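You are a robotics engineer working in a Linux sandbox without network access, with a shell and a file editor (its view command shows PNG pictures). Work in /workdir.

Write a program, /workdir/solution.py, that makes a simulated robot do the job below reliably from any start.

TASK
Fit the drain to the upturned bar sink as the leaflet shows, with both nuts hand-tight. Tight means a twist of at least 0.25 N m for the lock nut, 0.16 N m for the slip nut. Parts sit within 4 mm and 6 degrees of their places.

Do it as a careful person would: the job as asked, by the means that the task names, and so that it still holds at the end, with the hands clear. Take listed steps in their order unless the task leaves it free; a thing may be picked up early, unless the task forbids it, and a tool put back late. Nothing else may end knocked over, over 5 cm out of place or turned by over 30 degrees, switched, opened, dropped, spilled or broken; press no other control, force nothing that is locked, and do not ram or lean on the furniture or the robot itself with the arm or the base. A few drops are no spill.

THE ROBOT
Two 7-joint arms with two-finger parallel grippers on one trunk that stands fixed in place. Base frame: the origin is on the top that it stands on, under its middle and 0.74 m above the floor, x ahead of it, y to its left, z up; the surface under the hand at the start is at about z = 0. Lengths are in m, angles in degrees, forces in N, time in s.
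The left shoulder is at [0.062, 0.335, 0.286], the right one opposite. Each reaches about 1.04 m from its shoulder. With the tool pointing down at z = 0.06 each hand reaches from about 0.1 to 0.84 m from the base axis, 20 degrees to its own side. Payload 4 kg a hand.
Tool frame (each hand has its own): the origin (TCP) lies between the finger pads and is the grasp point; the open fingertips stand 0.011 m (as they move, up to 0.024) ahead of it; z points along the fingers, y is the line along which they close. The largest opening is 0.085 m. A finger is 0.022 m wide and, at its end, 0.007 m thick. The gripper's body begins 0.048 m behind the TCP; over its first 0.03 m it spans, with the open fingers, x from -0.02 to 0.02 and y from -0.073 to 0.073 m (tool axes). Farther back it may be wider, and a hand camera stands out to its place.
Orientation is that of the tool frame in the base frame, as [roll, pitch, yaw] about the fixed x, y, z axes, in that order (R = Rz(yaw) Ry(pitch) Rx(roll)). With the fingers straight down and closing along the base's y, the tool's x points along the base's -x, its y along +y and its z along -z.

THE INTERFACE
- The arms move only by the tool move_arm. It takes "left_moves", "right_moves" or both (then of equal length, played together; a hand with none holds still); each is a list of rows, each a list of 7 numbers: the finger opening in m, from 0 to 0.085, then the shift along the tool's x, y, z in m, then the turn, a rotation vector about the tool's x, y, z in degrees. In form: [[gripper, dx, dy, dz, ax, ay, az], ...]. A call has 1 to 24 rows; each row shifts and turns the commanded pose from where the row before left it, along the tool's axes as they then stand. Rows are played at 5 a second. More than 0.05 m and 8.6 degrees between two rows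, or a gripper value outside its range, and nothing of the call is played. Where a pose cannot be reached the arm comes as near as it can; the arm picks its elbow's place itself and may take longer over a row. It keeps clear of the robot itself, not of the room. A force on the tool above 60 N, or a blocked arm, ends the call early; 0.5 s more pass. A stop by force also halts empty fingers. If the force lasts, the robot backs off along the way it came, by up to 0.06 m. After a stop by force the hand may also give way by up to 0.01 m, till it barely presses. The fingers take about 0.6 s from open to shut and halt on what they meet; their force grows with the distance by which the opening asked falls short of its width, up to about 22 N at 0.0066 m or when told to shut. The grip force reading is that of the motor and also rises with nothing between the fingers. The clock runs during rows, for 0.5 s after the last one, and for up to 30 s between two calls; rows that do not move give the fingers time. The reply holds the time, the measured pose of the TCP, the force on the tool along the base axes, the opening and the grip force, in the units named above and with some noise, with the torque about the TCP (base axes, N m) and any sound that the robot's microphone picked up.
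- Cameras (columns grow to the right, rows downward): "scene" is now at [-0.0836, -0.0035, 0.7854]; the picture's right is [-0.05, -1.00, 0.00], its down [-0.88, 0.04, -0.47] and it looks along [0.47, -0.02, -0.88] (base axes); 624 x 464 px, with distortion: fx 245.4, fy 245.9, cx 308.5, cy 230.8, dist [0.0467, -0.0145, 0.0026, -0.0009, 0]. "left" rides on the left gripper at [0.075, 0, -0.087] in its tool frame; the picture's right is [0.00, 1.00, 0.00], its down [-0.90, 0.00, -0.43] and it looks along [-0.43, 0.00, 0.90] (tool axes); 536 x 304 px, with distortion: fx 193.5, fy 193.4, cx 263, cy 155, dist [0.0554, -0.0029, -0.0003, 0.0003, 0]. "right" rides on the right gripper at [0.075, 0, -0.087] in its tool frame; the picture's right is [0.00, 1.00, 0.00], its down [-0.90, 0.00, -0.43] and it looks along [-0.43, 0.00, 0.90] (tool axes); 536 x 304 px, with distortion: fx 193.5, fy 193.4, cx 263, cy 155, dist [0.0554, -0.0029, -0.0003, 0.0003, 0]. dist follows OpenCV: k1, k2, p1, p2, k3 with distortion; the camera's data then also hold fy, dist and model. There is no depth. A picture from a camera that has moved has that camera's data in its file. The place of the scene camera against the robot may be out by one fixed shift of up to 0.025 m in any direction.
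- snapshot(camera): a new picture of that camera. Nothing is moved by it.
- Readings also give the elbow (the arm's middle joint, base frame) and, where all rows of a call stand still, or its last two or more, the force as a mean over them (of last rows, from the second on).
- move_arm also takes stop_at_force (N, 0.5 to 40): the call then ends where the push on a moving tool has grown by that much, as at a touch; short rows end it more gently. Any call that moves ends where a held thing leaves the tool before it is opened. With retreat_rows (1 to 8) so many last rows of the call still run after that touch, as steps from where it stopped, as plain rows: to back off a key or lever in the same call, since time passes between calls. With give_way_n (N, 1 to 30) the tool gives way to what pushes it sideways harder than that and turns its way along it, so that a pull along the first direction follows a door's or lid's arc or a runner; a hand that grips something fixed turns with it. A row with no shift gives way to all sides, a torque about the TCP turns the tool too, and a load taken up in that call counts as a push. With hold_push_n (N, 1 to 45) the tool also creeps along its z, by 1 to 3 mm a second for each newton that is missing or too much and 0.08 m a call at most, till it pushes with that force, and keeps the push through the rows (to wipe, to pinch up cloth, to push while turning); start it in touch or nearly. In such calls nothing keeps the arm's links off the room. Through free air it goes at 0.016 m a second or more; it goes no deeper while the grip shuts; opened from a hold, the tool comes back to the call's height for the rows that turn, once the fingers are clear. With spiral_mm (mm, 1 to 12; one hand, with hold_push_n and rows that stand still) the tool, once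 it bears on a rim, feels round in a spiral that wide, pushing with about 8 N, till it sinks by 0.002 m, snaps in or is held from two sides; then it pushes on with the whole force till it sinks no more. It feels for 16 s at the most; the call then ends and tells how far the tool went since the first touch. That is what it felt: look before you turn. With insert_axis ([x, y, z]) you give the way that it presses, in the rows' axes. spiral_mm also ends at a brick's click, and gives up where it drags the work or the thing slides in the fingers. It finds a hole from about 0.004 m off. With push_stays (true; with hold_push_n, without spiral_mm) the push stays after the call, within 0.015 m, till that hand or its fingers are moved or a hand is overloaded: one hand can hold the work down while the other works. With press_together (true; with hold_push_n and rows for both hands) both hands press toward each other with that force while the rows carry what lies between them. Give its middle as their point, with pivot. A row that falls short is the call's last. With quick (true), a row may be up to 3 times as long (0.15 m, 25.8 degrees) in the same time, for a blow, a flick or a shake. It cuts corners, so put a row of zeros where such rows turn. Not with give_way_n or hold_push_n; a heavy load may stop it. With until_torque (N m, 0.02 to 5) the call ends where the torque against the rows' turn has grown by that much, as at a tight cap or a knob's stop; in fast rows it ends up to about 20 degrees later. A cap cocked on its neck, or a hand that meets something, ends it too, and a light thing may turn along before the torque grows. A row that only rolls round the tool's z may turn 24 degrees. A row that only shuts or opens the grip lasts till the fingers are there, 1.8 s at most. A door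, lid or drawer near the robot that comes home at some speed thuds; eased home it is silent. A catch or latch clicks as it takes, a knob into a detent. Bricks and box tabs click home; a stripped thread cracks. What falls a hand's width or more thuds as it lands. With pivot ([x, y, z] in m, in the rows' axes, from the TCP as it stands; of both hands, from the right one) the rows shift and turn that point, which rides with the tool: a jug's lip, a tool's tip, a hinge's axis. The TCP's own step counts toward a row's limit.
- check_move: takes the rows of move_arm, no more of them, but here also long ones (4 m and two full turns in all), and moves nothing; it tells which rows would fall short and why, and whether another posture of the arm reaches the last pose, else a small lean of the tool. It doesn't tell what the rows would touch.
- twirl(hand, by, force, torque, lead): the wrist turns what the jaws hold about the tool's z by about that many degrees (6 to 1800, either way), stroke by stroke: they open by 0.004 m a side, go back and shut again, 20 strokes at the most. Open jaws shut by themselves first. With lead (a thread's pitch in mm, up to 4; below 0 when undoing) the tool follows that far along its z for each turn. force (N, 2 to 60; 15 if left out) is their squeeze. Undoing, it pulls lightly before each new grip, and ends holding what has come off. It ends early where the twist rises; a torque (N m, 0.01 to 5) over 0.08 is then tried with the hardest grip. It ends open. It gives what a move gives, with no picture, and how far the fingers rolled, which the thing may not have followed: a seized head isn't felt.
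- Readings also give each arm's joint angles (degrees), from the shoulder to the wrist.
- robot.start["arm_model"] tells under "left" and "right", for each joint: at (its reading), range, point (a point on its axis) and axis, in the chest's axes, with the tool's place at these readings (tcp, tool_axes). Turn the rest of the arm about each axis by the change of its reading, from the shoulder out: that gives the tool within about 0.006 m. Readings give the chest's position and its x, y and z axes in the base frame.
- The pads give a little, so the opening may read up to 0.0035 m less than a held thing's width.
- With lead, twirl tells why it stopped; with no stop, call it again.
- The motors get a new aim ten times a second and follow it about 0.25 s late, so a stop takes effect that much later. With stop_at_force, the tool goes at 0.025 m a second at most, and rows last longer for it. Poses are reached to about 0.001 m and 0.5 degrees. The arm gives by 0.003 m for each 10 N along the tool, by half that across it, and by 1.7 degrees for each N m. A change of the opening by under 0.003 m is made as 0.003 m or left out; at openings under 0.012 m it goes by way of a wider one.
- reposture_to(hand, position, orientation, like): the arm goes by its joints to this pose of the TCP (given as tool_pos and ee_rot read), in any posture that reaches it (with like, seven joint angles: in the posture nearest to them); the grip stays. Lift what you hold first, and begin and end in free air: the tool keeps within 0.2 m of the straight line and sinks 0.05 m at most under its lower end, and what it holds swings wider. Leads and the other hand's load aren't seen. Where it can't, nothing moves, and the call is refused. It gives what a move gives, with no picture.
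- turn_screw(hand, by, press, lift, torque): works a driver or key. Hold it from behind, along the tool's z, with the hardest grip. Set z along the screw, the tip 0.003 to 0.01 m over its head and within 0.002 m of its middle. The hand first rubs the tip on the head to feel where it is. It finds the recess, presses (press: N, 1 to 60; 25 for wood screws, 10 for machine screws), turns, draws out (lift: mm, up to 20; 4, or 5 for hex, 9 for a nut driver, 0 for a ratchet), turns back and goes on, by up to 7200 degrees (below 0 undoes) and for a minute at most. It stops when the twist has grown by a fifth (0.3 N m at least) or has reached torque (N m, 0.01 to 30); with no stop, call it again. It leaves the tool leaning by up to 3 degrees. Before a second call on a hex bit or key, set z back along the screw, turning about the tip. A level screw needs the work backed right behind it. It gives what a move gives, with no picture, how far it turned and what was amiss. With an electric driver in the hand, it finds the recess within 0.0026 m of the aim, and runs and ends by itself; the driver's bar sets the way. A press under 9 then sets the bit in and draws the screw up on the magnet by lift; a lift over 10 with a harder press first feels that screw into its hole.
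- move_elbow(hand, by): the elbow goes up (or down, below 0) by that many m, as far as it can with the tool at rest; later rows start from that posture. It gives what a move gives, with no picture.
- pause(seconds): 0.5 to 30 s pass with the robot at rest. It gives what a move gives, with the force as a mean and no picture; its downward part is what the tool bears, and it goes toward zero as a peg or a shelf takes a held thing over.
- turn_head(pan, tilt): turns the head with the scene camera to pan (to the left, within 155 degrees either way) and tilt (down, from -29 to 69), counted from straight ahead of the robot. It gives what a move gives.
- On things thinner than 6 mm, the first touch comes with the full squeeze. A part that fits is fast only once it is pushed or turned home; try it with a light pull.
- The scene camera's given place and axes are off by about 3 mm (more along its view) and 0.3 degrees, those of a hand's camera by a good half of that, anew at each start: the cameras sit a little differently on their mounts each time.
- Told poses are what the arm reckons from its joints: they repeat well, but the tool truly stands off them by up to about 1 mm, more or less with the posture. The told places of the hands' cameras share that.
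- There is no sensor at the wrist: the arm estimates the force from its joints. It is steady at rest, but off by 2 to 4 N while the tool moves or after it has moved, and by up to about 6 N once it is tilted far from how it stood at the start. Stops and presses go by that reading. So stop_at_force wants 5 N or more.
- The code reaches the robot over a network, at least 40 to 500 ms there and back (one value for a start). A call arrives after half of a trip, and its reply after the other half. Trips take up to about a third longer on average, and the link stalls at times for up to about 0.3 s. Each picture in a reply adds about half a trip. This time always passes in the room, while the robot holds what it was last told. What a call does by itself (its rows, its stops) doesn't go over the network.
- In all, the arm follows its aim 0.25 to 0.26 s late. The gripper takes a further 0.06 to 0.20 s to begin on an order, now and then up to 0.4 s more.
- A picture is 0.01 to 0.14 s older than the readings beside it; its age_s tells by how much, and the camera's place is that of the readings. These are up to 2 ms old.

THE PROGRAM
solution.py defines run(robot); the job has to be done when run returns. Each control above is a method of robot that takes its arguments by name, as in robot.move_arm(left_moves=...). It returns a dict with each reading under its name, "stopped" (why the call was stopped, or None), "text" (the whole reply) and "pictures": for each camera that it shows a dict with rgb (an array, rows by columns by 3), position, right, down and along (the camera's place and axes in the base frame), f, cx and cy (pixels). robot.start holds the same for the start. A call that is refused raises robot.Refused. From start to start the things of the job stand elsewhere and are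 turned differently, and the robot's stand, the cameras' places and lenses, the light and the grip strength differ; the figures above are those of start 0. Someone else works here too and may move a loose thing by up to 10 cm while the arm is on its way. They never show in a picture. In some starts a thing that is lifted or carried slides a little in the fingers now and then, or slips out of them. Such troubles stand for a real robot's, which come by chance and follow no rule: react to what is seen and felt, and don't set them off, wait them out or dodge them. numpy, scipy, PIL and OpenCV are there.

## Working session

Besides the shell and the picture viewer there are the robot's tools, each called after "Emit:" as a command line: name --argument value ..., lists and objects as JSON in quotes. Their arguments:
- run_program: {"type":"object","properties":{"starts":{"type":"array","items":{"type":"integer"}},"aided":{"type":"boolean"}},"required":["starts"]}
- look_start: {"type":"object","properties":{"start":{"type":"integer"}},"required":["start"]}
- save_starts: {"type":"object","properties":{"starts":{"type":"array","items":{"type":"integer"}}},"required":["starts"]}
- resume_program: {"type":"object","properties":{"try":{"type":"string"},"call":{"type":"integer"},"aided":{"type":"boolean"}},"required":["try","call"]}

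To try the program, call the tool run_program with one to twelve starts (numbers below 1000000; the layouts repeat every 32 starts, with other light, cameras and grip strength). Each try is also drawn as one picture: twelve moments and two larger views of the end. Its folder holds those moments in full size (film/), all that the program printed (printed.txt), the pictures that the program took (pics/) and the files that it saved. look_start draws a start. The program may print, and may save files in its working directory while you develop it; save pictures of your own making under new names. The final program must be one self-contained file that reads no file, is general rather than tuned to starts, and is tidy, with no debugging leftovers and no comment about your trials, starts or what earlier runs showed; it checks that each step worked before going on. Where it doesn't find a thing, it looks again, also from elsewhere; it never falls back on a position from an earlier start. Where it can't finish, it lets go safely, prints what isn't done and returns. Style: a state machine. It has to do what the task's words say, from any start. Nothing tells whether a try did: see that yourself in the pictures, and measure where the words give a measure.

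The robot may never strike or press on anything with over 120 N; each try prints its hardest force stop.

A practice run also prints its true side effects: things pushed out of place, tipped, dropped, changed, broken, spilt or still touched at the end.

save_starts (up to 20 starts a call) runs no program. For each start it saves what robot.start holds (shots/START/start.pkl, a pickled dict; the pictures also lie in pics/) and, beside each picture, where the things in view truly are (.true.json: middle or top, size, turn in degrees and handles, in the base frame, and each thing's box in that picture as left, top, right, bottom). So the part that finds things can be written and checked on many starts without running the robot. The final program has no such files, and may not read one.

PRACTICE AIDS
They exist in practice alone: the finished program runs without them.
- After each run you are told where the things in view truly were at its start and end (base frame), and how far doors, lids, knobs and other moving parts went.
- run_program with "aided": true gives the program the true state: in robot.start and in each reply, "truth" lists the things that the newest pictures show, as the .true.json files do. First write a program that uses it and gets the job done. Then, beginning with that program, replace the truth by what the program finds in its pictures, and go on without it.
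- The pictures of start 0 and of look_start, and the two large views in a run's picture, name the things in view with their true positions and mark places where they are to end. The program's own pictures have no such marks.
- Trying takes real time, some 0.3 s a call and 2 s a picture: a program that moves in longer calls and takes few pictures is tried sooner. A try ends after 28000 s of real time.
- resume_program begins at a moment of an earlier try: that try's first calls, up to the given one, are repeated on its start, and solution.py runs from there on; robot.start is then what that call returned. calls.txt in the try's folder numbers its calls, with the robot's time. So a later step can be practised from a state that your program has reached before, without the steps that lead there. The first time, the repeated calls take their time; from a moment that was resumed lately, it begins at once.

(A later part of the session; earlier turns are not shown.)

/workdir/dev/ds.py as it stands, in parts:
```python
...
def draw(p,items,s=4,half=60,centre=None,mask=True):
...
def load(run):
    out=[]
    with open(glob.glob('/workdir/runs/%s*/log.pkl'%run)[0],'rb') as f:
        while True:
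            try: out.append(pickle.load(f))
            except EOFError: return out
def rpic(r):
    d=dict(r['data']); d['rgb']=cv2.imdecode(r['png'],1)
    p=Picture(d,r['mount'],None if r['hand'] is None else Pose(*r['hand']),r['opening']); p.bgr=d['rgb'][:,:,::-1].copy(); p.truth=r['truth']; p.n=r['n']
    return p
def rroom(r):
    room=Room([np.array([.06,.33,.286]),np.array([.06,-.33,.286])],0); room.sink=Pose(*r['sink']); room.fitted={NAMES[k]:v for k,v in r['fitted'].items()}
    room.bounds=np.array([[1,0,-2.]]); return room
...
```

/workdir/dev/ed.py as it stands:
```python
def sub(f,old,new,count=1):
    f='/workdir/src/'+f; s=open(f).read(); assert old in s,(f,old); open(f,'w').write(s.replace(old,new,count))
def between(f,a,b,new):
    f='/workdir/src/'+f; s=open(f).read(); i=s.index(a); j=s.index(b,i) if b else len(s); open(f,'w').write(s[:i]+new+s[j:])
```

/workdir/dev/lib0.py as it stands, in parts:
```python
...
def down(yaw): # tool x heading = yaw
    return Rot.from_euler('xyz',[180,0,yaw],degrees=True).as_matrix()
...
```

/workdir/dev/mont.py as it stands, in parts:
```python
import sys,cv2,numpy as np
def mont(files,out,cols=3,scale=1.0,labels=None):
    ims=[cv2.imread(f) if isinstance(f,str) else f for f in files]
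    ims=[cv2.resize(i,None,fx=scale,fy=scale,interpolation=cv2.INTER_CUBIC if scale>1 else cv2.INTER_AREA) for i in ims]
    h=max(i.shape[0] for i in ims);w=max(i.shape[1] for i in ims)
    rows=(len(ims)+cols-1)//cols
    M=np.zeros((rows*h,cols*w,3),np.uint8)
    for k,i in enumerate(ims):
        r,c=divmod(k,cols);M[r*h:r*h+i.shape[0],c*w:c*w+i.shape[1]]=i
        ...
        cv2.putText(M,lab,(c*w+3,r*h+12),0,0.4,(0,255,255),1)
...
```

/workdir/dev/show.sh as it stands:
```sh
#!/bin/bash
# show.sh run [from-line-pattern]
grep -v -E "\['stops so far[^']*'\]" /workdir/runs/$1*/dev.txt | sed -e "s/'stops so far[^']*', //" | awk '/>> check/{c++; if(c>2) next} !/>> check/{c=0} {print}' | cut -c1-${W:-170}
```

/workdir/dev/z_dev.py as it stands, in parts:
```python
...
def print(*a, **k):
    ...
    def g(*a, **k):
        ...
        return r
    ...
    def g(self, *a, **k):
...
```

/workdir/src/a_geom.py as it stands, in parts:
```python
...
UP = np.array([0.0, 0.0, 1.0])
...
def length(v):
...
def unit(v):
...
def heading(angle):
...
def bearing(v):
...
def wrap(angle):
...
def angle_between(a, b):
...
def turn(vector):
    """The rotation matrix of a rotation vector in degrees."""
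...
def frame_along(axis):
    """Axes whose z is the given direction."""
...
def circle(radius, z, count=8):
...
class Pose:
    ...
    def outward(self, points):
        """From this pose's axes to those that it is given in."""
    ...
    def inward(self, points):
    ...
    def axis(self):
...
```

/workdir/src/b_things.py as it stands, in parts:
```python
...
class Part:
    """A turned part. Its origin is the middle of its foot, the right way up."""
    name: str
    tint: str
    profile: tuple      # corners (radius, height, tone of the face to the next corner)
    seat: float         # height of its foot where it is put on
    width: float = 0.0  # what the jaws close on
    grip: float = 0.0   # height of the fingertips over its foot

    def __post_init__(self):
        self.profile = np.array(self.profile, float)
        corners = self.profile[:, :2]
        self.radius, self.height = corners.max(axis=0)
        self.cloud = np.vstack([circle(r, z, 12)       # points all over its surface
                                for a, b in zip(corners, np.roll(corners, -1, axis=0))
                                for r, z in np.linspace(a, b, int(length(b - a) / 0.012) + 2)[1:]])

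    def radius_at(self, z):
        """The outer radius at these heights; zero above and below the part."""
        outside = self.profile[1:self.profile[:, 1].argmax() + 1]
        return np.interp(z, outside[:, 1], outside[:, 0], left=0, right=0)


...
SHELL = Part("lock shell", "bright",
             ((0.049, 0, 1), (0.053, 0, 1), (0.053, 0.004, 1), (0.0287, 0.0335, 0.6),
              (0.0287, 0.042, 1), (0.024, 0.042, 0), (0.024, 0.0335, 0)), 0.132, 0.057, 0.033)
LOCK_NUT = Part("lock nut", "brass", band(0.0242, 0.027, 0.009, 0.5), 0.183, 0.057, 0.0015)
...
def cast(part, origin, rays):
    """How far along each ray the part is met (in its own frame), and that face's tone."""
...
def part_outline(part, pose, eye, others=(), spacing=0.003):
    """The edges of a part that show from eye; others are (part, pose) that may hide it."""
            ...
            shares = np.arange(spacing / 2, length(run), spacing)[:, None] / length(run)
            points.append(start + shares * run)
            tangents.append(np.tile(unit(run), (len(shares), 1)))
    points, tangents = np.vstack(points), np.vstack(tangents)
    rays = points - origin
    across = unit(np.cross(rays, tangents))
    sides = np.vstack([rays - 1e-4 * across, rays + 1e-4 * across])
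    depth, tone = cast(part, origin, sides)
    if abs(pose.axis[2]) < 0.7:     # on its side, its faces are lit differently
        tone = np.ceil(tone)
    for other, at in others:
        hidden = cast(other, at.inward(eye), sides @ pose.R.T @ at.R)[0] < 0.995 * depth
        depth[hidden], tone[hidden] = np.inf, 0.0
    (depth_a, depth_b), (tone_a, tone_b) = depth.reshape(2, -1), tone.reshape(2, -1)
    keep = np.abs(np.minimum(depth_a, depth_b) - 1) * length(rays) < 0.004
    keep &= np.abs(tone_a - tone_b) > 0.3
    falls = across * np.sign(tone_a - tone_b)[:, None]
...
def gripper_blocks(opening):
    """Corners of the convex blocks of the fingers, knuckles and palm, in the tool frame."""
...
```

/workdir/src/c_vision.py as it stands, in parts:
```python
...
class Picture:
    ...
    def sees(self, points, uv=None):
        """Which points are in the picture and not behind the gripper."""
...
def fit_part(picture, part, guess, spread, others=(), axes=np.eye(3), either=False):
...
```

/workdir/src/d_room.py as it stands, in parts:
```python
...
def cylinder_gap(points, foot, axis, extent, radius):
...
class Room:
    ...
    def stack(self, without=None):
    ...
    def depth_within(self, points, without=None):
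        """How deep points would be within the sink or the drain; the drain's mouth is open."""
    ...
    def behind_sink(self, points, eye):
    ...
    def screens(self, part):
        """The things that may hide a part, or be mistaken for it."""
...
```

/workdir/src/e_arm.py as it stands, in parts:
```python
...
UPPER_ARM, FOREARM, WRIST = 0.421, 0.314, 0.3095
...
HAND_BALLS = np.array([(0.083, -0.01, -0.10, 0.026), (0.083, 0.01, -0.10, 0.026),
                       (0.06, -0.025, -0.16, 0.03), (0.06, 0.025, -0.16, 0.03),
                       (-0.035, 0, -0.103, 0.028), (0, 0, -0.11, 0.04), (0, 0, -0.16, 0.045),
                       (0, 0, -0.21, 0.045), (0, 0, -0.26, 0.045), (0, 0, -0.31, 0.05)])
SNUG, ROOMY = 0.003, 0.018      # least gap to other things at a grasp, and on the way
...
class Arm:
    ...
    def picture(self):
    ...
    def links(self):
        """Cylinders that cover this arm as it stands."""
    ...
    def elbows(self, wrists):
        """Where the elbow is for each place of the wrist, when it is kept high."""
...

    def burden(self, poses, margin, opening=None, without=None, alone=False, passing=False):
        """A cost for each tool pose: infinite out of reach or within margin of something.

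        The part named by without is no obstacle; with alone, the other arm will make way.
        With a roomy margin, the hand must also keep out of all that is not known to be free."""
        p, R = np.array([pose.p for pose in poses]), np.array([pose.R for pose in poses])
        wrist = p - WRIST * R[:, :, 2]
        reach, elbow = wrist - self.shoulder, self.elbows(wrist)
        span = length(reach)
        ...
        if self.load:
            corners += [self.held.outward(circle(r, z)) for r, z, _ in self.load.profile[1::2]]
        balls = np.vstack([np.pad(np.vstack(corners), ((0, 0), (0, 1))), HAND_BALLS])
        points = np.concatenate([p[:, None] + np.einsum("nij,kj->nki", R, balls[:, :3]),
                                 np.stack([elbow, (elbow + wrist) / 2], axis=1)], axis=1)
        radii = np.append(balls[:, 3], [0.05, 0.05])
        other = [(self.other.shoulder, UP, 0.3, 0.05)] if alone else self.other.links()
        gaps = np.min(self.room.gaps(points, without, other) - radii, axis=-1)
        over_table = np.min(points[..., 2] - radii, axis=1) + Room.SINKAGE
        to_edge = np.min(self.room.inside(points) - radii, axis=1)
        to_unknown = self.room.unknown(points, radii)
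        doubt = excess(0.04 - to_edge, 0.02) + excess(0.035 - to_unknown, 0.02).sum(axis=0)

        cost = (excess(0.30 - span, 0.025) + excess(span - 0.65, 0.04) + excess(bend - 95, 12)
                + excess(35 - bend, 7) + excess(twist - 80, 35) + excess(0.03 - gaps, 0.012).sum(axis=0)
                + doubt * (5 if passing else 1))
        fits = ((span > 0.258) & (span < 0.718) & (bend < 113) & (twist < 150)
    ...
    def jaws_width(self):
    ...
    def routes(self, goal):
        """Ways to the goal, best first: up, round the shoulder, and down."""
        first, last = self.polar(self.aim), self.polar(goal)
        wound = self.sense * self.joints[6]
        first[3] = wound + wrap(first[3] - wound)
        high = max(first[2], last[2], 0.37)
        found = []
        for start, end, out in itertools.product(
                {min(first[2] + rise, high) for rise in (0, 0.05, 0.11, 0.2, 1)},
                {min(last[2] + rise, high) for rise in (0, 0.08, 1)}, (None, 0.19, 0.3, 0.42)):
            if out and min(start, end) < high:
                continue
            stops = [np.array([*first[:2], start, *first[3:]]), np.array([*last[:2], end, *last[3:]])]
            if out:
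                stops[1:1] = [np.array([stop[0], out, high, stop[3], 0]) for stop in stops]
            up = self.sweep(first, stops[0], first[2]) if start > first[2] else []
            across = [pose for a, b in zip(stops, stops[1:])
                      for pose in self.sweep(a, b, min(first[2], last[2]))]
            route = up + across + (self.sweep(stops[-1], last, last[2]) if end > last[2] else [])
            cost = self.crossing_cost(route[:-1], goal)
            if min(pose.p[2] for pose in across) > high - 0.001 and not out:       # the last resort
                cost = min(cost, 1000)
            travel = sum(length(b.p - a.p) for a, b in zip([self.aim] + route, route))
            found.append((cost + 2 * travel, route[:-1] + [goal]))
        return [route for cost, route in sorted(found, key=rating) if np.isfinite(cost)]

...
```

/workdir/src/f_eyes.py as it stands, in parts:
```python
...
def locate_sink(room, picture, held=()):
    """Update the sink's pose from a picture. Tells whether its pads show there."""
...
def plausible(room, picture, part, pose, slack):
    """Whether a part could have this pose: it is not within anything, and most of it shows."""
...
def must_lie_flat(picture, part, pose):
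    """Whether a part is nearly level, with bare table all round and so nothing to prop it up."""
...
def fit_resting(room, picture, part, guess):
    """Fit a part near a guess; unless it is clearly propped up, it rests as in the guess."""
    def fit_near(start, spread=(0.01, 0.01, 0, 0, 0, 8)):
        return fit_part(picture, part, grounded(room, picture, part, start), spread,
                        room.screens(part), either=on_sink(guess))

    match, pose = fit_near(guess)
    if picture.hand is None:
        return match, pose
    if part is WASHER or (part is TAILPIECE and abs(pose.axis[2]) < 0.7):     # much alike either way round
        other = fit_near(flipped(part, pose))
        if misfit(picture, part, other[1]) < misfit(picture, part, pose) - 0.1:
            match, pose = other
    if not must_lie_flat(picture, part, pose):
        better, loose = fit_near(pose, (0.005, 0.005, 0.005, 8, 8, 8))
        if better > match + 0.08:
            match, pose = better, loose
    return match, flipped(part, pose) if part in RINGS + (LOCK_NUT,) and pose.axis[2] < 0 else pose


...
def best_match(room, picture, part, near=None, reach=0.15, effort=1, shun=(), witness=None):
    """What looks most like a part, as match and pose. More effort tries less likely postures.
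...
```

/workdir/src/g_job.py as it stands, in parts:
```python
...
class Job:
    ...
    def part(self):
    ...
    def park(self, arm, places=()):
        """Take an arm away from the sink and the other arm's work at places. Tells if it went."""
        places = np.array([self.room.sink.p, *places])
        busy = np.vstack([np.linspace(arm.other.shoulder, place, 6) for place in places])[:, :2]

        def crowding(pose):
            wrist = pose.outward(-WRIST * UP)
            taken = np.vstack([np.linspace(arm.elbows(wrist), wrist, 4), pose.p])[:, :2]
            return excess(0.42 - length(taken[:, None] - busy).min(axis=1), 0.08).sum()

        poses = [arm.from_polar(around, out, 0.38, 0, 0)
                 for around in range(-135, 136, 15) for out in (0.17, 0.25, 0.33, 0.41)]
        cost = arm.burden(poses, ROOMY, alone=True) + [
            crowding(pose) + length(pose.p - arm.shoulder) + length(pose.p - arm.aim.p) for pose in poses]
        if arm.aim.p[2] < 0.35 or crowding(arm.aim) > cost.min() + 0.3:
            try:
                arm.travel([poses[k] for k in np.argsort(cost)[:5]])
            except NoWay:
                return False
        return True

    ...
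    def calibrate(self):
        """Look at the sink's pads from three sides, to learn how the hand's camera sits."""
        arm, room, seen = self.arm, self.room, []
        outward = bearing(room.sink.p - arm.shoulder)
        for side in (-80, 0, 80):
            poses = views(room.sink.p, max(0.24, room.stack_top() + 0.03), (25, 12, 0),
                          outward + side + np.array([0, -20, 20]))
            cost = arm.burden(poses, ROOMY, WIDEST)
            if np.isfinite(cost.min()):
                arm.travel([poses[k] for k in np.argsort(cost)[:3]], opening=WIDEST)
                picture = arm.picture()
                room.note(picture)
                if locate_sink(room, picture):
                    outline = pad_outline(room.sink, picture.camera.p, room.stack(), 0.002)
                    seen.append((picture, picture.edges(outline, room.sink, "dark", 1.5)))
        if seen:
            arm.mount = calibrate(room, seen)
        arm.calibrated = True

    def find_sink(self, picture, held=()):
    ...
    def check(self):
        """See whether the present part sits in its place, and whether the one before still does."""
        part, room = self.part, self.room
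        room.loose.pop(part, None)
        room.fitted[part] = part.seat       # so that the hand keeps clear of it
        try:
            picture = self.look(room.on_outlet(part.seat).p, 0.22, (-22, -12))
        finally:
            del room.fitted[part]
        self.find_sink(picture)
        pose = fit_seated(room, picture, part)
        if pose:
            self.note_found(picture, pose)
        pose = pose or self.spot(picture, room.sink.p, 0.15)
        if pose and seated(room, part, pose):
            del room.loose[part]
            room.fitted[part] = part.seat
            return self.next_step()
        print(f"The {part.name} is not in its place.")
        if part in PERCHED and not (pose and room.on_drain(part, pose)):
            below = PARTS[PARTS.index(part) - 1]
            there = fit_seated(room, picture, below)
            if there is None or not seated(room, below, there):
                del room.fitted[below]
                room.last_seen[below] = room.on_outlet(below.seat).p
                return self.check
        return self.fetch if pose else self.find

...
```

View /workdir/dev/m.png

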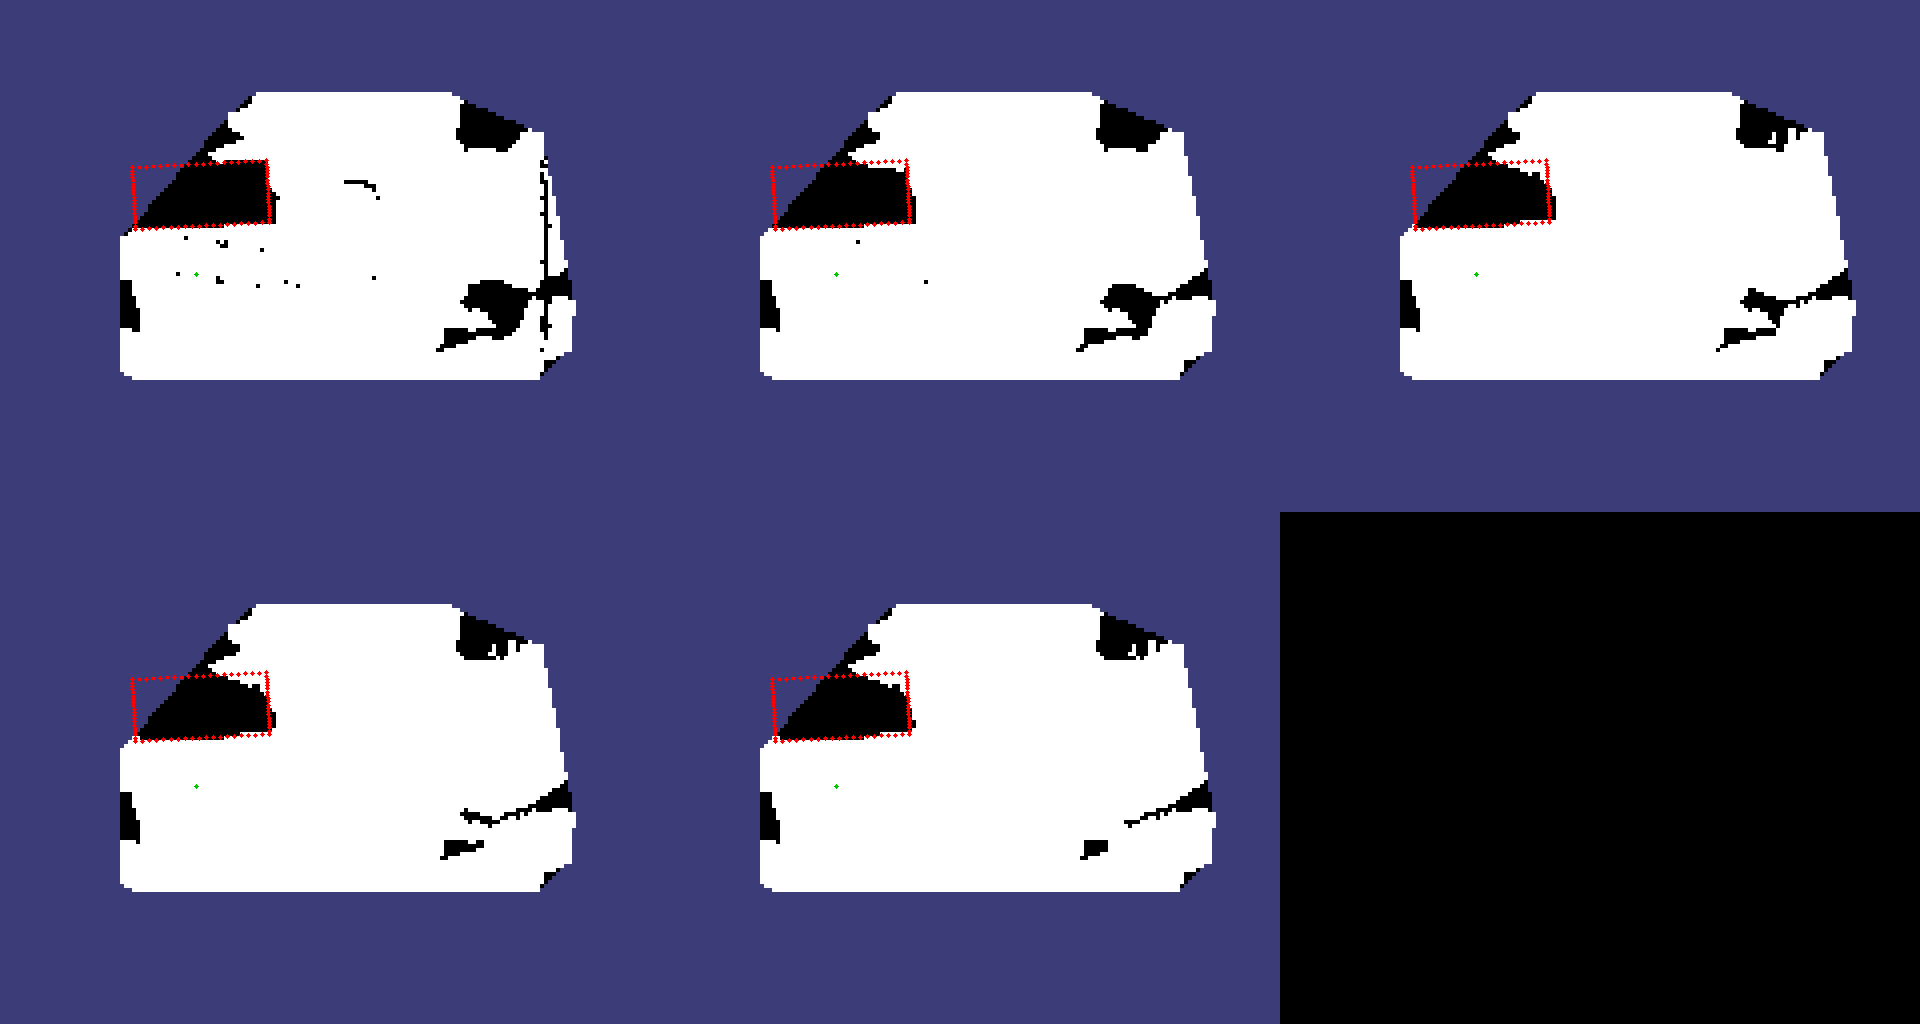

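```bash
cd /workdir; W=260 dev/show.sh 043_start7 | grep -v best_match | grep -B6 -A14 -m1 "was blocked" ; echo ......; W=200 dev/show.sh 043_start7 | grep -E "Setback|NEAR" | head -30; echo; W=160 dev/show.sh 043_start1 | grep -B6 -A12 -m1 "does not show"
```

```text
    369 right travel [ 0.78  -0.38   0.179] yaw -45 lean 25 q [1, 51, -7, 56, 29, 59, -61]
    375 right travel [ 0.157 -0.457  0.238] yaw -45 lean 0 q [-52, -17, 1, 134, 0, 63, 8]
    381 left travel [0.415 0.125 0.38 ] yaw -30 lean 0 q [36, 13, 9, 78, -2, 89, 2]
    388 right travel [-0.027  0.138  0.175] yaw 15 lean 0 q [90, 31, -15, 92, 9, 58, -93]
     >> check , 15, 16, 17, 18, 19 (row 8: the arm would meet the robot's body; short by 0.039 m and 11.0 degrees; another posture of the arm reaches the last pose)
     >> check 4, 15, 16, 17, 18, 19 (row 8: the arm would meet the robot's body; short by 0.036 m and 9.0 degrees; another posture of the arm reaches the last pose)
     >> 400 move_arm ['stopped in row 12 (left hand): the arm was blocked (hand on the other arm); the commanded pose is now the meas']
Setback: the right arm was stopped: stopped in row 12 (left hand): the arm was blocked (hand on the other arm); the commanded pose is now the measured one.
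== recover [lock shell] call 400 t=777
== find [lock shell] call 401 t=778
     >> check , 7, 8, 9, 10, 11, 12, 13 (row 1: the arm would meet the other arm; short by 0.01 m and 1.0 degrees; another posture of the arm reaches the last pose)
     >> check , 11, 12, 13, 14, 15, 16 (row 1: the arm would meet the other arm; short by 0.007 m and 1.0 degrees; another posture of the arm reaches the last pose)
     >> 406 move_arm ['stopped in row 6 (right hand): the arm was blocked (hand on the other arm); the commanded pose is now the meas']
Setback: the left arm was stopped: stopped in row 6 (right hand): the arm was blocked (hand on the other arm); the commanded pose is now the measured one.
== recover [lock shell] call 406 t=782
== find [lock shell] call 407 t=783
     >> check , 10, 11, 12, 13, 14, 15 (row 2: the arm would meet the other arm; short by 0.004 m and 1.0 degrees; another posture of the arm reaches the last pose)
     >> check , 12, 13, 14, 15, 16, 17 (row 2: the arm would meet the other arm; short by 0.005 m and 1.0 degrees; another posture of the arm reaches the last pose)
     >> 412 move_arm ['stopped in row 8 (left hand): the arm was blocked (hand on the other arm); the commanded pose is now the measu']
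Setback: the left arm was stopped: stopped in row 8 (left hand): the arm was blocked (hand on the other arm); the commanded pose is now the measured one.
== recover [lock shell] call 412 t=786
......
Setback: the rubber gasket slipped out of the jaws.
Setback: the friction ring slipped out of the jaws.
Setback: the jaws did not close on the friction ring.
Setback: the lock shell slipped out of the jaws.
   ## NEAR 339 right find {'drain leaflet': (np.float64(0.012), [0.262, -0.448, 0.175])}
   ## NEAR 340 right find {'drain leaflet': (np.float64(0.012), [0.262, -0.448, 0.175])}
   ## NEAR 343 right find {'drain leaflet': (np.float64(0.016), [0.262, -0.448, 0.208])}
Setback: the right arm was stopped: stopped in row 12 (left hand): the arm was blocked (hand on the other arm); the commanded pose is now the measured one.
Setback: the left arm was stopped: stopped in row 6 (right hand): the arm was blocked (hand on the other arm); the commanded pose is now the measured one.
Setback: the left arm was stopped: stopped in row 8 (left hand): the arm was blocked (hand on the other arm); the commanded pose is now the measured one.
Setback: the left arm was stopped: stopped in row 5 (left hand): the arm was blocked (hand on the other arm); the commanded pose is now the measured one.
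Setback: the left arm was stopped: the arm fell short.
Setback: the left arm was stopped: stopped in row 1 (left hand): the arm was blocked (hand on the other arm); the commanded pose is now the measured one.
Setback: the right arm was stopped: stopped in row 7 (right hand): the arm was blocked (hand on the other arm); the commanded pose is now the measured one.
Setback: the left arm was stopped: the arm fell short.
Setback: the right arm was stopped: stopped in row 5 (left hand): the arm was blocked (hand on the other arm); the commanded pose is now the measured one.
Setback: the left arm was stopped: the arm fell short.
Setback: the right arm was stopped: stopped in row 5 (left hand): the arm was blocked (hand on the other arm); the commanded pose is now the measured one.
Setback: the left arm was stopped: the arm fell short.
Setback: the left arm was stopped: the arm fell short.
   ## NEAR 643 right find {'drain leaflet': (np.float64(0.018), [0.25, -0.443, 0.175])}
   ## NEAR 644 right find {'drain leaflet': (np.float64(0.018), [0.25, -0.443, 0.175])}
Setback: the right arm was stopped: stopped in row 13 (left hand): the arm was blocked (hand on the other arm); the commanded pose is now the measured one.
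Setback: the left arm was stopped: stopped in row 6 (right hand): the arm was blocked (hand on the other arm); the commanded pose is now the measured one.
Setback: the left arm was stopped: stopped in row 8 (left hand): the arm was blocked (hand on the other arm); the commanded pose is now the measured one.
Setback: the left arm was stopped: stopped in row 6 (left hand): the arm was blocked (hand on the other arm); the commanded pose is now the measured one.
Setback: the left arm was stopped: the arm fell short.
Setback: the left arm was stopped: stopped in row 1 (left hand): the arm was blocked (hand on the other arm); the commanded pose is now the measured one.
Setback: the right arm was stopped: stopped in row 6 (left hand): the arm was blocked (hand on the other arm); the commanded pose is now the measured one.
Setback: the left arm was stopped: the arm fell short.

    402 left travel [0.143 0.5   0.175] yaw 30 lean 0 q [-61, -5, 3, 140, 1, 45, 33]
    403 best_match lock shell e3 0.37 at [-23.2, 481.3, 52.1] tilt 40 err [-422.7, 566.1, -110.8] (true tilt 44)
The lock shell is nowhere to be seen.
== check [lock shell] call 403 t=829
    408 left travel [ 0.397 -0.01   0.237] yaw 30 lean -12 q [31, 30, -11, 81, -6, 73, -69]
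    409 locate_sink False [360.1, -31.6] yaw 90.1
Setback: the sink does not show under the hand.
== recover [lock shell] call 409 t=848
== check [lock shell] call 411 t=852
    414 left travel [ 0.397 -0.01   0.237] yaw 30 lean -12 q [31, 30, -11, 81, -6, 73, -69]
    415 locate_sink False [360.1, -31.6] yaw 90.1
Setback: the sink does not show under the hand.
== recover [lock shell] call 415 t=854
== check [lock shell] call 417 t=858
    420 left travel [ 0.397 -0.01   0.237] yaw 30 lean -12 q [31, 30, -11, 82, -6, 73, -69]
    421 locate_sink False [360.1, -31.6] yaw 90.1
Setback: the sink does not show under the hand.
== recover [lock shell] call 421 t=861
== check [lock shell] call 423 t=865
```

```bash
cd /workdir/dev; export OMP_NUM_THREADS=1 OPENBLAS_NUM_THREADS=1; python3 - <<'E'
from ed import *
between('e_arm.py','    def burden(self','        over_table =','''    def balls(self, poses, opening=None):
        """Middles and radii of balls that cover the hand, its load and the forearm at each pose."""
        corners = gripper_blocks(self.jaws_width() if opening is None else opening)
        if self.load:
            corners += [self.held.outward(circle(r, z)) for r, z, _ in self.load.profile[1::2]]
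        balls = np.vstack([np.pad(np.vstack(corners), ((0, 0), (0, 1))), HAND_BALLS])
        p, R = np.array([pose.p for pose in poses]), np.array([pose.R for pose in poses])
        wrist = p - WRIST * R[:, :, 2]
        elbow = self.elbows(wrist)
        points = np.concatenate([p[:, None] + np.einsum("nij,kj->nki", R, balls[:, :3]),
                                 np.stack([elbow, (elbow + wrist) / 2], axis=1)], axis=1)
        return points, np.append(balls[:, 3], [0.05, 0.05])

    def closes_in(self, poses):
        """Whether a path comes close to the other arm, and closer than at its start."""
        points, radii = self.balls([self.aim] + poses)
        gaps = np.min([cylinder_gap(points, *link) - radii for link in self.other.links()], axis=(0, 2))
        return gaps.min() < min(gaps[0] - 0.005, SNUG)

    def burden(self, poses, margin, opening=None, without=None, alone=False, passing=False):
        """A cost for each tool pose: infinite out of reach or within margin of something.

        The part named by without is no obstacle; with alone, the other arm will make way.
        With a roomy margin, the hand must also keep out of all that is not known to be free."""
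        p, R = np.array([pose.p for pose in poses]), np.array([pose.R for pose in poses])
        wrist = p - WRIST * R[:, :, 2]
        reach, elbow = wrist - self.shoulder, self.elbows(wrist)
        span = length(reach)
        bend = np.degrees(np.arccos(np.clip(np.sum(unit(wrist - elbow) * R[:, :, 2], axis=1), -1, 1)))
        twist = np.abs(wrap(bearing(R[:, :, 1].T) + 90 - bearing(reach.T))) * (not passing)

        points, radii = self.balls(poses, opening)
        other = [(self.other.shoulder, UP, 0.3, 0.05)] if alone else self.other.links()
        gaps = np.min(self.room.gaps(points, without, other) - radii, axis=-1)
''')
sub('e_arm.py','''            if min(pose.p[2] for pose in across) > high - 0.001 and not out:       # the last resort
                cost = min(cost, 1000)
''','''            if min(pose.p[2] for pose in across) > high - 0.001 and not (out or self.closes_in(route)):
                cost = min(cost, 1000)      # above everything on the table: the last resort
''')
sub('g_job.py','''        places = np.array([self.room.sink.p, *places])
        busy = np.vstack([np.linspace(arm.other.shoulder, place, 6) for place in places])[:, :2]
''','''        other = arm.other
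        reaches = np.array([self.room.sink.p, other.aim.p, *places]) - other.shoulder
        bearings, spans = np.array(sorted((bearing(reach), length(reach[:2])) for reach in reaches)).T
        busy = np.vstack([other.shoulder + np.linspace(0, np.interp(a, bearings, spans) * heading(a), 6)
                          for a in [*bearings, *np.arange(bearings[0], bearings[-1], 15)]])[:, :2]
''')
sub('g_job.py','''        self.find_sink(picture)
        pose = fit_seated''','''        locate_sink(room, picture)
        pose = fit_seated''')
E
cat > t.py <<'E'
from fake import *
def setshell(profile):
    p=Part("lock shell","bright",profile,0.132,0.057,0.033); SHELL.__dict__.update(p.__dict__)
old=tuple(map(tuple,SHELL.profile))
new=((0.044,0,1),(0.053,0,1),(0.053,0.004,1),(0.0287,0.0335,0.6),(0.0287,0.042,1),(0.024,0.042,0),(0.024,0.0335,0.6),(0.044,0.009,0.6))
ims=[];lab=[]
for run,ns in (('043_start1',(201,205,222)),('043_start7',(182,187,193,197))):
    L={r['n']:r for r in load(run)}
    for n in ns:
        r=L[n];p=rpic(r);t=r['truth'].get('lock shell'); room=rroom(r); room.lifted.add(SHELL); room.fitted.pop(SHELL,None)
        if run[-1]=='1':
            ax=turn(44*heading(bearing(np.array([0.026,-0.054,0]))+90))@UP; g=Pose(np.array([0.3797,-0.0731,0.163])-0.021*ax+0.0*ax,frame_along(ax)); g=Pose(np.array([.3797,-.0731,.1635]),g.R); 
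        else: g=Pose(np.array(t['centre'])+0.021*UP,frame_along(-UP))
        out=[]
        for prof in (old,new):
            setshell(prof)
            m,pose=fit_part(p,SHELL,g,(0.005,0.005,0.005,8,8,8),room.stack(),either=run[-1]=='1')
            out.append((round(m,2),np.round(pose.outward(0.021*UP),4).tolist(),round(angle_between(pose.axis,UP))))
        print(run,n,t['centre'],out)
        ims.append(draw(p,[(part_outline(SHELL,pose,p.camera.p,room.stack(),0.002),pose)],3,80,None,False));lab.append(str(n))
mont(ims,'m.png',4,1,lab)
E
python3 t.py
```

```text
043_start1 201 [0.386, -0.085, 0.179] [(np.float64(0.76), [0.3863, -0.0855, 0.1791], 44), (np.float64(0.76), [0.3863, -0.0855, 0.1791], 44)]
043_start1 205 [0.386, -0.085, 0.179] [(np.float64(0.81), [0.3852, -0.0845, 0.179], 46), (np.float64(0.65), [0.3852, -0.0845, 0.179], 46)]
043_start1 222 [0.386, -0.085, 0.179] [(np.float64(0.7), [0.3862, -0.085, 0.1802], 45), (np.float64(0.61), [0.3862, -0.0851, 0.1802], 44)]
043_start7 182 [0.451, 0.0, 0.021] [(np.float64(0.32), [0.4495, -0.0017, 0.0249], 180), (np.float64(0.97), [0.4492, -0.0018, 0.0252], 179)]
043_start7 187 [0.451, 0.0, 0.021] [(np.float64(0.46), [0.4502, -0.0016, 0.0235], 178), (np.float64(0.82), [0.4501, -0.0015, 0.0233], 180)]
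043_start7 193 [0.451, 0.0, 0.021] [(np.float64(0.52), [0.451, -0.001, 0.0231], 179), (np.float64(0.93), [0.4509, -0.0005, 0.0242], 179)]
043_start7 197 [0.451, 0.0, 0.021] [(np.float64(0.45), [0.4509, -0.001, 0.0233], 179), (np.float64(0.74), [0.4509, -0.0008, 0.0233], 180)]
```

View /workdir/dev/m.png

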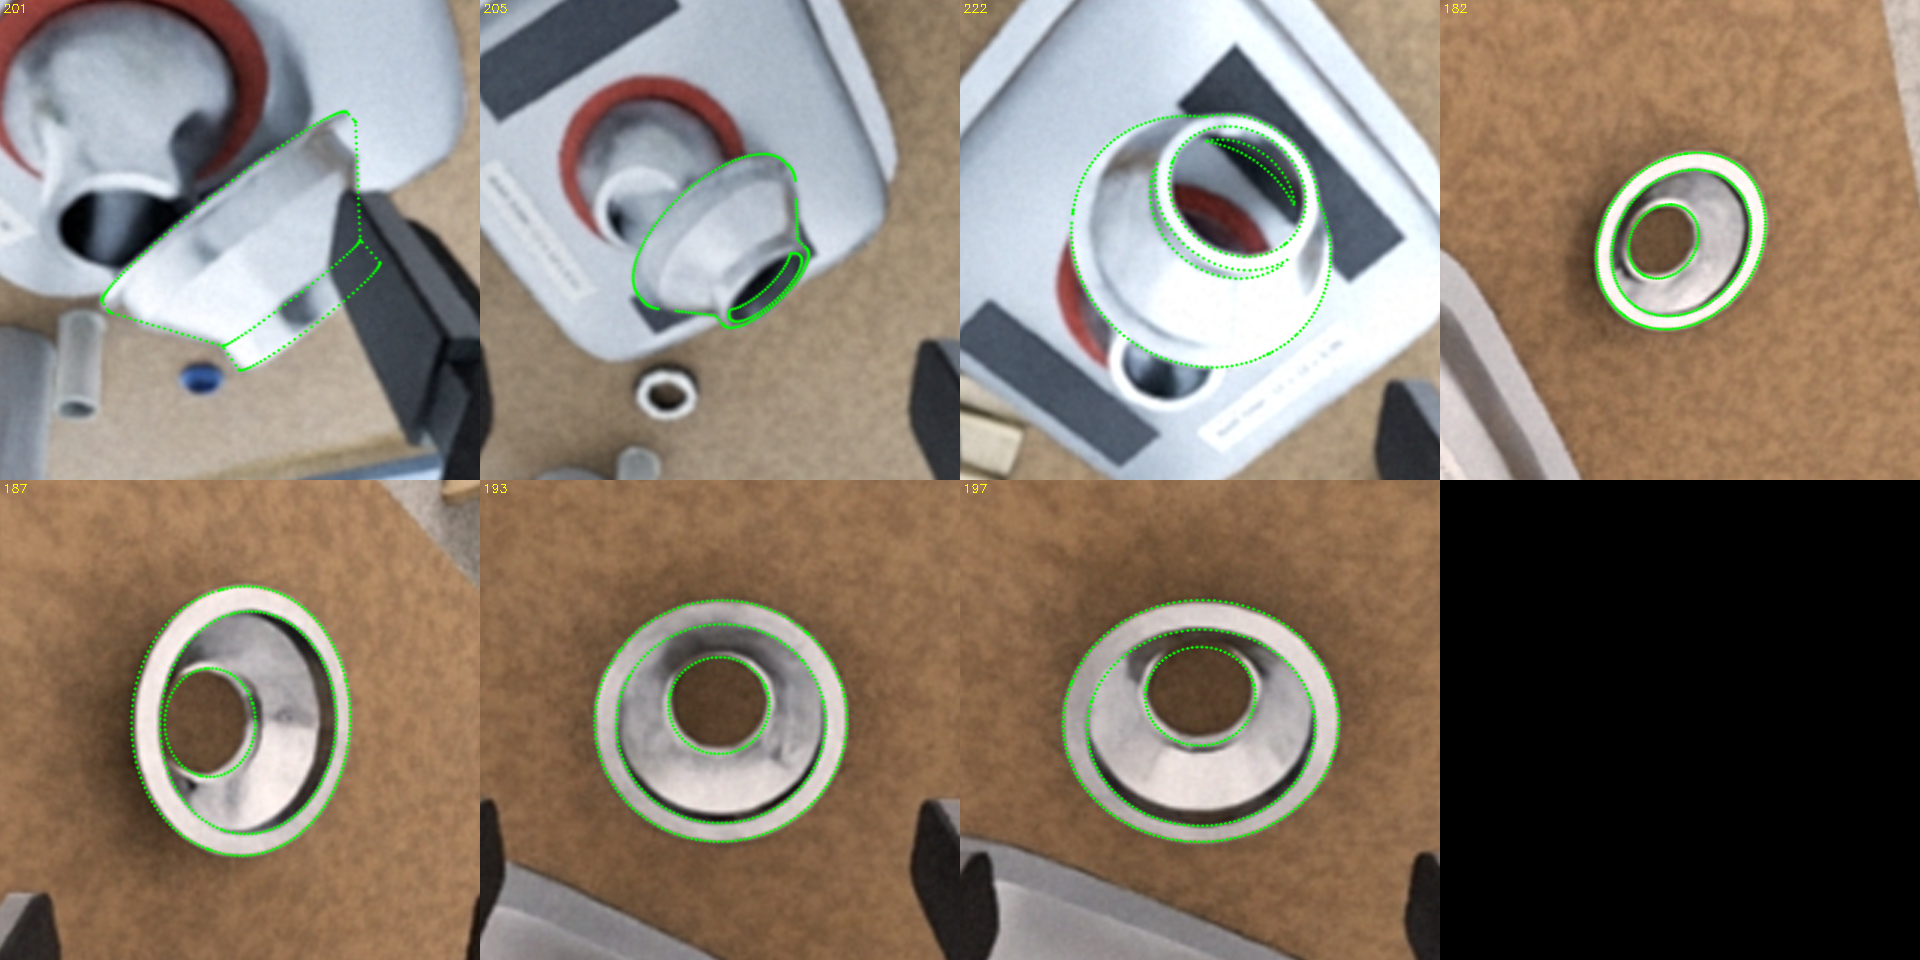

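```bash
cd /workdir/dev; export OMP_NUM_THREADS=1 OPENBLAS_NUM_THREADS=1; cat > t.py <<'E'
from fake import *
import ds
_fr=ds.fit_resting
def fr(room,picture,part,guess):
    m,p=_fr(room,picture,part,guess)
    if m>0.5:
        pts=p.outward(part.cloud); eye=picture.camera.p
        shows = picture.sees(pts) & ~room.behind_sink(pts, eye)
        for other, at in room.screens(part): shows &= cast(other, at.inward(eye), (pts - eye) @ at.R)[0] > 1
        print('   ',round(m,2),np.round(p.outward(.021*UP),3),round(angle_between(p.axis,UP)),'plaus',plausible(room,picture,part,p,0.005),room.depth_within(pts).max().round(4),shows.mean().round(2))
    return m,p
ds.fit_resting=fr
for run,ns in (('043_start1',(201,205,222)),):
    L={r['n']:r for r in load(run)}
    for n in ns:
        r=L[n];p=rpic(r);t=r['truth'].get('lock shell'); room=rroom(r); room.lifted.add(SHELL); room.fitted.pop(SHELL,None)
        print(n,best_match(room,p,SHELL,room.sink.p,0.15,3)[0])
E
python3 t.py
```

```text
201 0.4301085612447103
    0.62 [ 0.385 -0.087  0.177] 40 plaus True -0.0003 0.99
    0.51 [ 0.364 -0.034  0.159] 12 plaus False 0.0075 0.69
205 0.5631992735657854
    0.65 [ 0.386 -0.085  0.177] 40 plaus True -0.0003 0.98
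    0.57 [ 0.39  -0.083  0.173] 40 plaus True 0.004 0.97
222 0.5899125270820462
```

```bash
cd /workdir/dev; export OMP_NUM_THREADS=1 OPENBLAS_NUM_THREADS=1; python3 - <<'E'
from ed import *
sub('f_eyes.py','''    if not must_lie_flat(picture, part, pose):
        better, loose = fit_near(pose, (0.005, 0.005, 0.005, 8, 8, 8))
        if better > match + 0.08:
            match, pose = better, loose
''','''    for _ in range(0 if must_lie_flat(picture, part, pose) else 3):
        better, loose = fit_near(pose, (0.005, 0.005, 0.005, 8, 8, 8))
        if better < match + (0.02 if 0.05 < abs(pose.axis[2]) < 0.995 else 0.08):
            break
        match, pose = better, loose
''')
sub('b_things.py','''             ((0.049, 0, 1), (0.053, 0, 1), (0.053, 0.004, 1), (0.0287, 0.0335, 0.6),
              (0.0287, 0.042, 1), (0.024, 0.042, 0), (0.024, 0.0335, 0)), 0.132, 0.057, 0.033)''','''             ((0.044, 0, 1), (0.053, 0, 1), (0.053, 0.004, 1), (0.0287, 0.0335, 0.6), (0.0287, 0.042, 1),
              (0.024, 0.042, 0), (0.024, 0.0335, -0.6), (0.044, 0.009, -0.6)), 0.132, 0.057, 0.033)''')
sub('b_things.py','''    if abs(pose.axis[2]) < 0.7:     # on its side''','''    tone = np.abs(tone) if pose.axis[2] < 0 else np.maximum(tone, 0)
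    if abs(pose.axis[2]) < 0.7:     # on its side''')
sub('b_things.py','''    """A turned part. Its origin is the middle of its foot, the right way up."""''','''    """A turned part. Its origin is the middle of its foot, the right way up.

    A face with a tone below 0 is in the dark unless the part is upside down."""''')
E
cat > t.py <<'E'
from fake import *
for run in ('043_start1','043_start7'):
    for r in load(run):
        t=r['truth'].get('lock shell')
        if r['hand'] is None or not t or r['part']!='lock shell' or r['load'] or r['n']>300: continue
        p=rpic(r); room=rroom(r); room.lifted.add(SHELL); room.fitted.pop(SHELL,None)
        if not p.sees(np.array([t['centre']])).all(): continue
        t0=time.time(); m,pose=best_match(room,p,SHELL,np.array(t['centre']),0.15,3)
        print(run,r['n'],round(m,2),pose and (np.round((pose.outward(.021*UP)-t['centre'])*1000,1),round(angle_between(pose.axis,UP))),t['tilt'],round(time.time()-t0,1))
E
python3 t.py
```

```text
043_start1 176 0.56 (array([-1.1, -2.4,  0. ]), 0) 0 0.8
043_start1 180 0.88 (array([-0.9, -0.6,  0. ]), 0) 0 0.2
043_start1 184 0.91 (array([-0.4, -0.6, -0. ]), 0) 0 0.2
043_start1 189 0.9 (array([-0.3, -0.9, -0. ]), 0) 0 0.4
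043_start1 205 0.56 (array([-0.9, -1.9, -1.8]), 40) 44 2.4
043_start1 222 0.65 (array([0.2, 0. , 1. ]), 45) 44 2.9
043_start7 163 0.91 (array([ 0.4, -1.3,  0. ]), 0) 0 0.2
043_start7 167 0.93 (array([ 1. , -1.4,  0. ]), 0) 0 0.2
043_start7 171 0.94 (array([ 0.9, -1.4, -0. ]), 0) 0 0.4
043_start7 182 0.93 (array([-0.3, -1.6,  0. ]), 180) 180 0.1
043_start7 187 0.74 (array([ 1.1, -2.4,  0. ]), 180) 180 3.3
043_start7 193 0.89 (array([-0.2, -1.6, -0. ]), 180) 180 0.2
043_start7 197 0.69 (array([-0.4, -2.3,  0. ]), 180) 180 3.2
043_start7 201 0.88 (array([-0.4, -1.6,  0. ]), 180) 180 0.2
043_start7 220 0.83 (array([ 0.6, -2.2, -0. ]), 180) 180 0.2
043_start7 225 0.79 (array([-0.4, -0.8,  0. ]), 180) 180 0.2
043_start7 229 0.82 (array([-0.5, -1.9, -0. ]), 180) 180 0.2
043_start7 243 0.64 (array([-1. , -2.9,  0. ]), 180) 180 2.9
043_start7 247 0.72 (array([-0. , -1.7,  0. ]), 180) 180 2.9
043_start7 265 0.33 (array([ 0.1, -7.4, -0. ]), 180) 180 1.6
```

```bash
cd /workdir/dev; cat bench.py; ls ../runs | tr '\n' ' '
```

```text
# true and false matches in logged hand pictures
from ds import *
import sys
from multiprocessing import Pool
runs=sys.argv[2:]; effort=int(sys.argv[1])
recs=[(run,r) for run in runs for r in load(run) if r['hand'] is not None and r['state'] in('find','pick','check') and r['sink'] is not None and r['truth']]
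def one(a):
    run,r=a; p=rpic(r); room=rroom(r); out=[]
    centre=p.camera.p+p.camera.R[:,2]*(p.camera.p[2]/-p.camera.R[2,2])
    for part in PARTS:
        t=tpose(r,part)
        if t and t.p[2]<0.01: room.loose[part]=t
    for part in PARTS:
        if r['state']=='check' and r['part']==part.name: room.fitted[part]=part.seat
    for part in PARTS:
        if part in room.fitted or (r['load'] and r['part']==part.name): continue
        if effort>1 and PARTS.index(part)>PARTS.index(NAMES[r['part']])+1 and part not in (TAILPIECE,SLIP_NUT): continue
        t=r['truth'].get(part.name)
        t0=time.time()
        tm=None
        if t and length((np.array(t['centre'])-centre)[:2])<0.2:
            m,pose=best_match(room,p,part,np.array(t['centre']),0.03,effort)
            tm=(round(float(m),2), None if pose is None else round(float(1000*length(pose.outward(part.height/2*UP)-t['centre'])),1), round(float(length(p.camera.p-t['centre'])),2), round(float(p.sees(np.array(t['centre'])+circle(part.radius,0)).mean()),2))
        m,pose=best_match(room,p,part,centre,0.25 if effort<3 else 0.18,effort,[np.array(t['centre'])] if t else [])
        out.append((run,r['n'],part.name,tm,round(float(m),2),None if pose is None else (pose.p,pose.R),time.time()-t0))
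    return out
if __name__=='__main__':
    with Pool(2) as P: R=[x for o in P.map(one,recs[::1 if effort==1 else 3]) for x in o]
    pickle.dump(R,open('/tmp/bench%d.pkl'%effort,'wb'))
    for part in PARTS:
        X=[x for x in R if x[2]==part.name]
        print(part.name,'time %.1f'%np.mean([x[6] for x in X]))
        print('  true',sorted([x[3] for x in X if x[3]],key=lambda t:t[0])[:14])
        print('  false',sorted([(x[4],x[0][-2:],x[1]) for x in X])[::-1][:10])
002_start1 004_start0 005_start0 006_start0 007_start0 008_start13 009_start13 010_start13 011_start1 011_start11 011_start13 011_start15 011_start2 011_start5 012_start13 013_start13 014_start13 015_start13 016_start13 017_start13 018_start13 019_start0 020_start1 021_start1 022_start2 022_start7 023_start1 023_start8 024_start1 025_start2 026_start2 026_start4 027_start2 027_start4 028_start4 029_start4 030_start4 031_start4 032_start11 032_start4 033_start11 034_start10 034_start3 034_start6 034_start9 035_start10 035_start12 035_start14 035_start16 035_start17 035_start18 035_start19 035_start20 036_start12 037_start12 038_start12 039_start21 039_start22 039_start23 039_start24 039_start25 039_start26 040_start22 040_start26 040_start27 040_start28 040_start29 040_start30 040_start31 041_start29 042_start29 043_start0 043_start1 043_start2 043_start7 
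```

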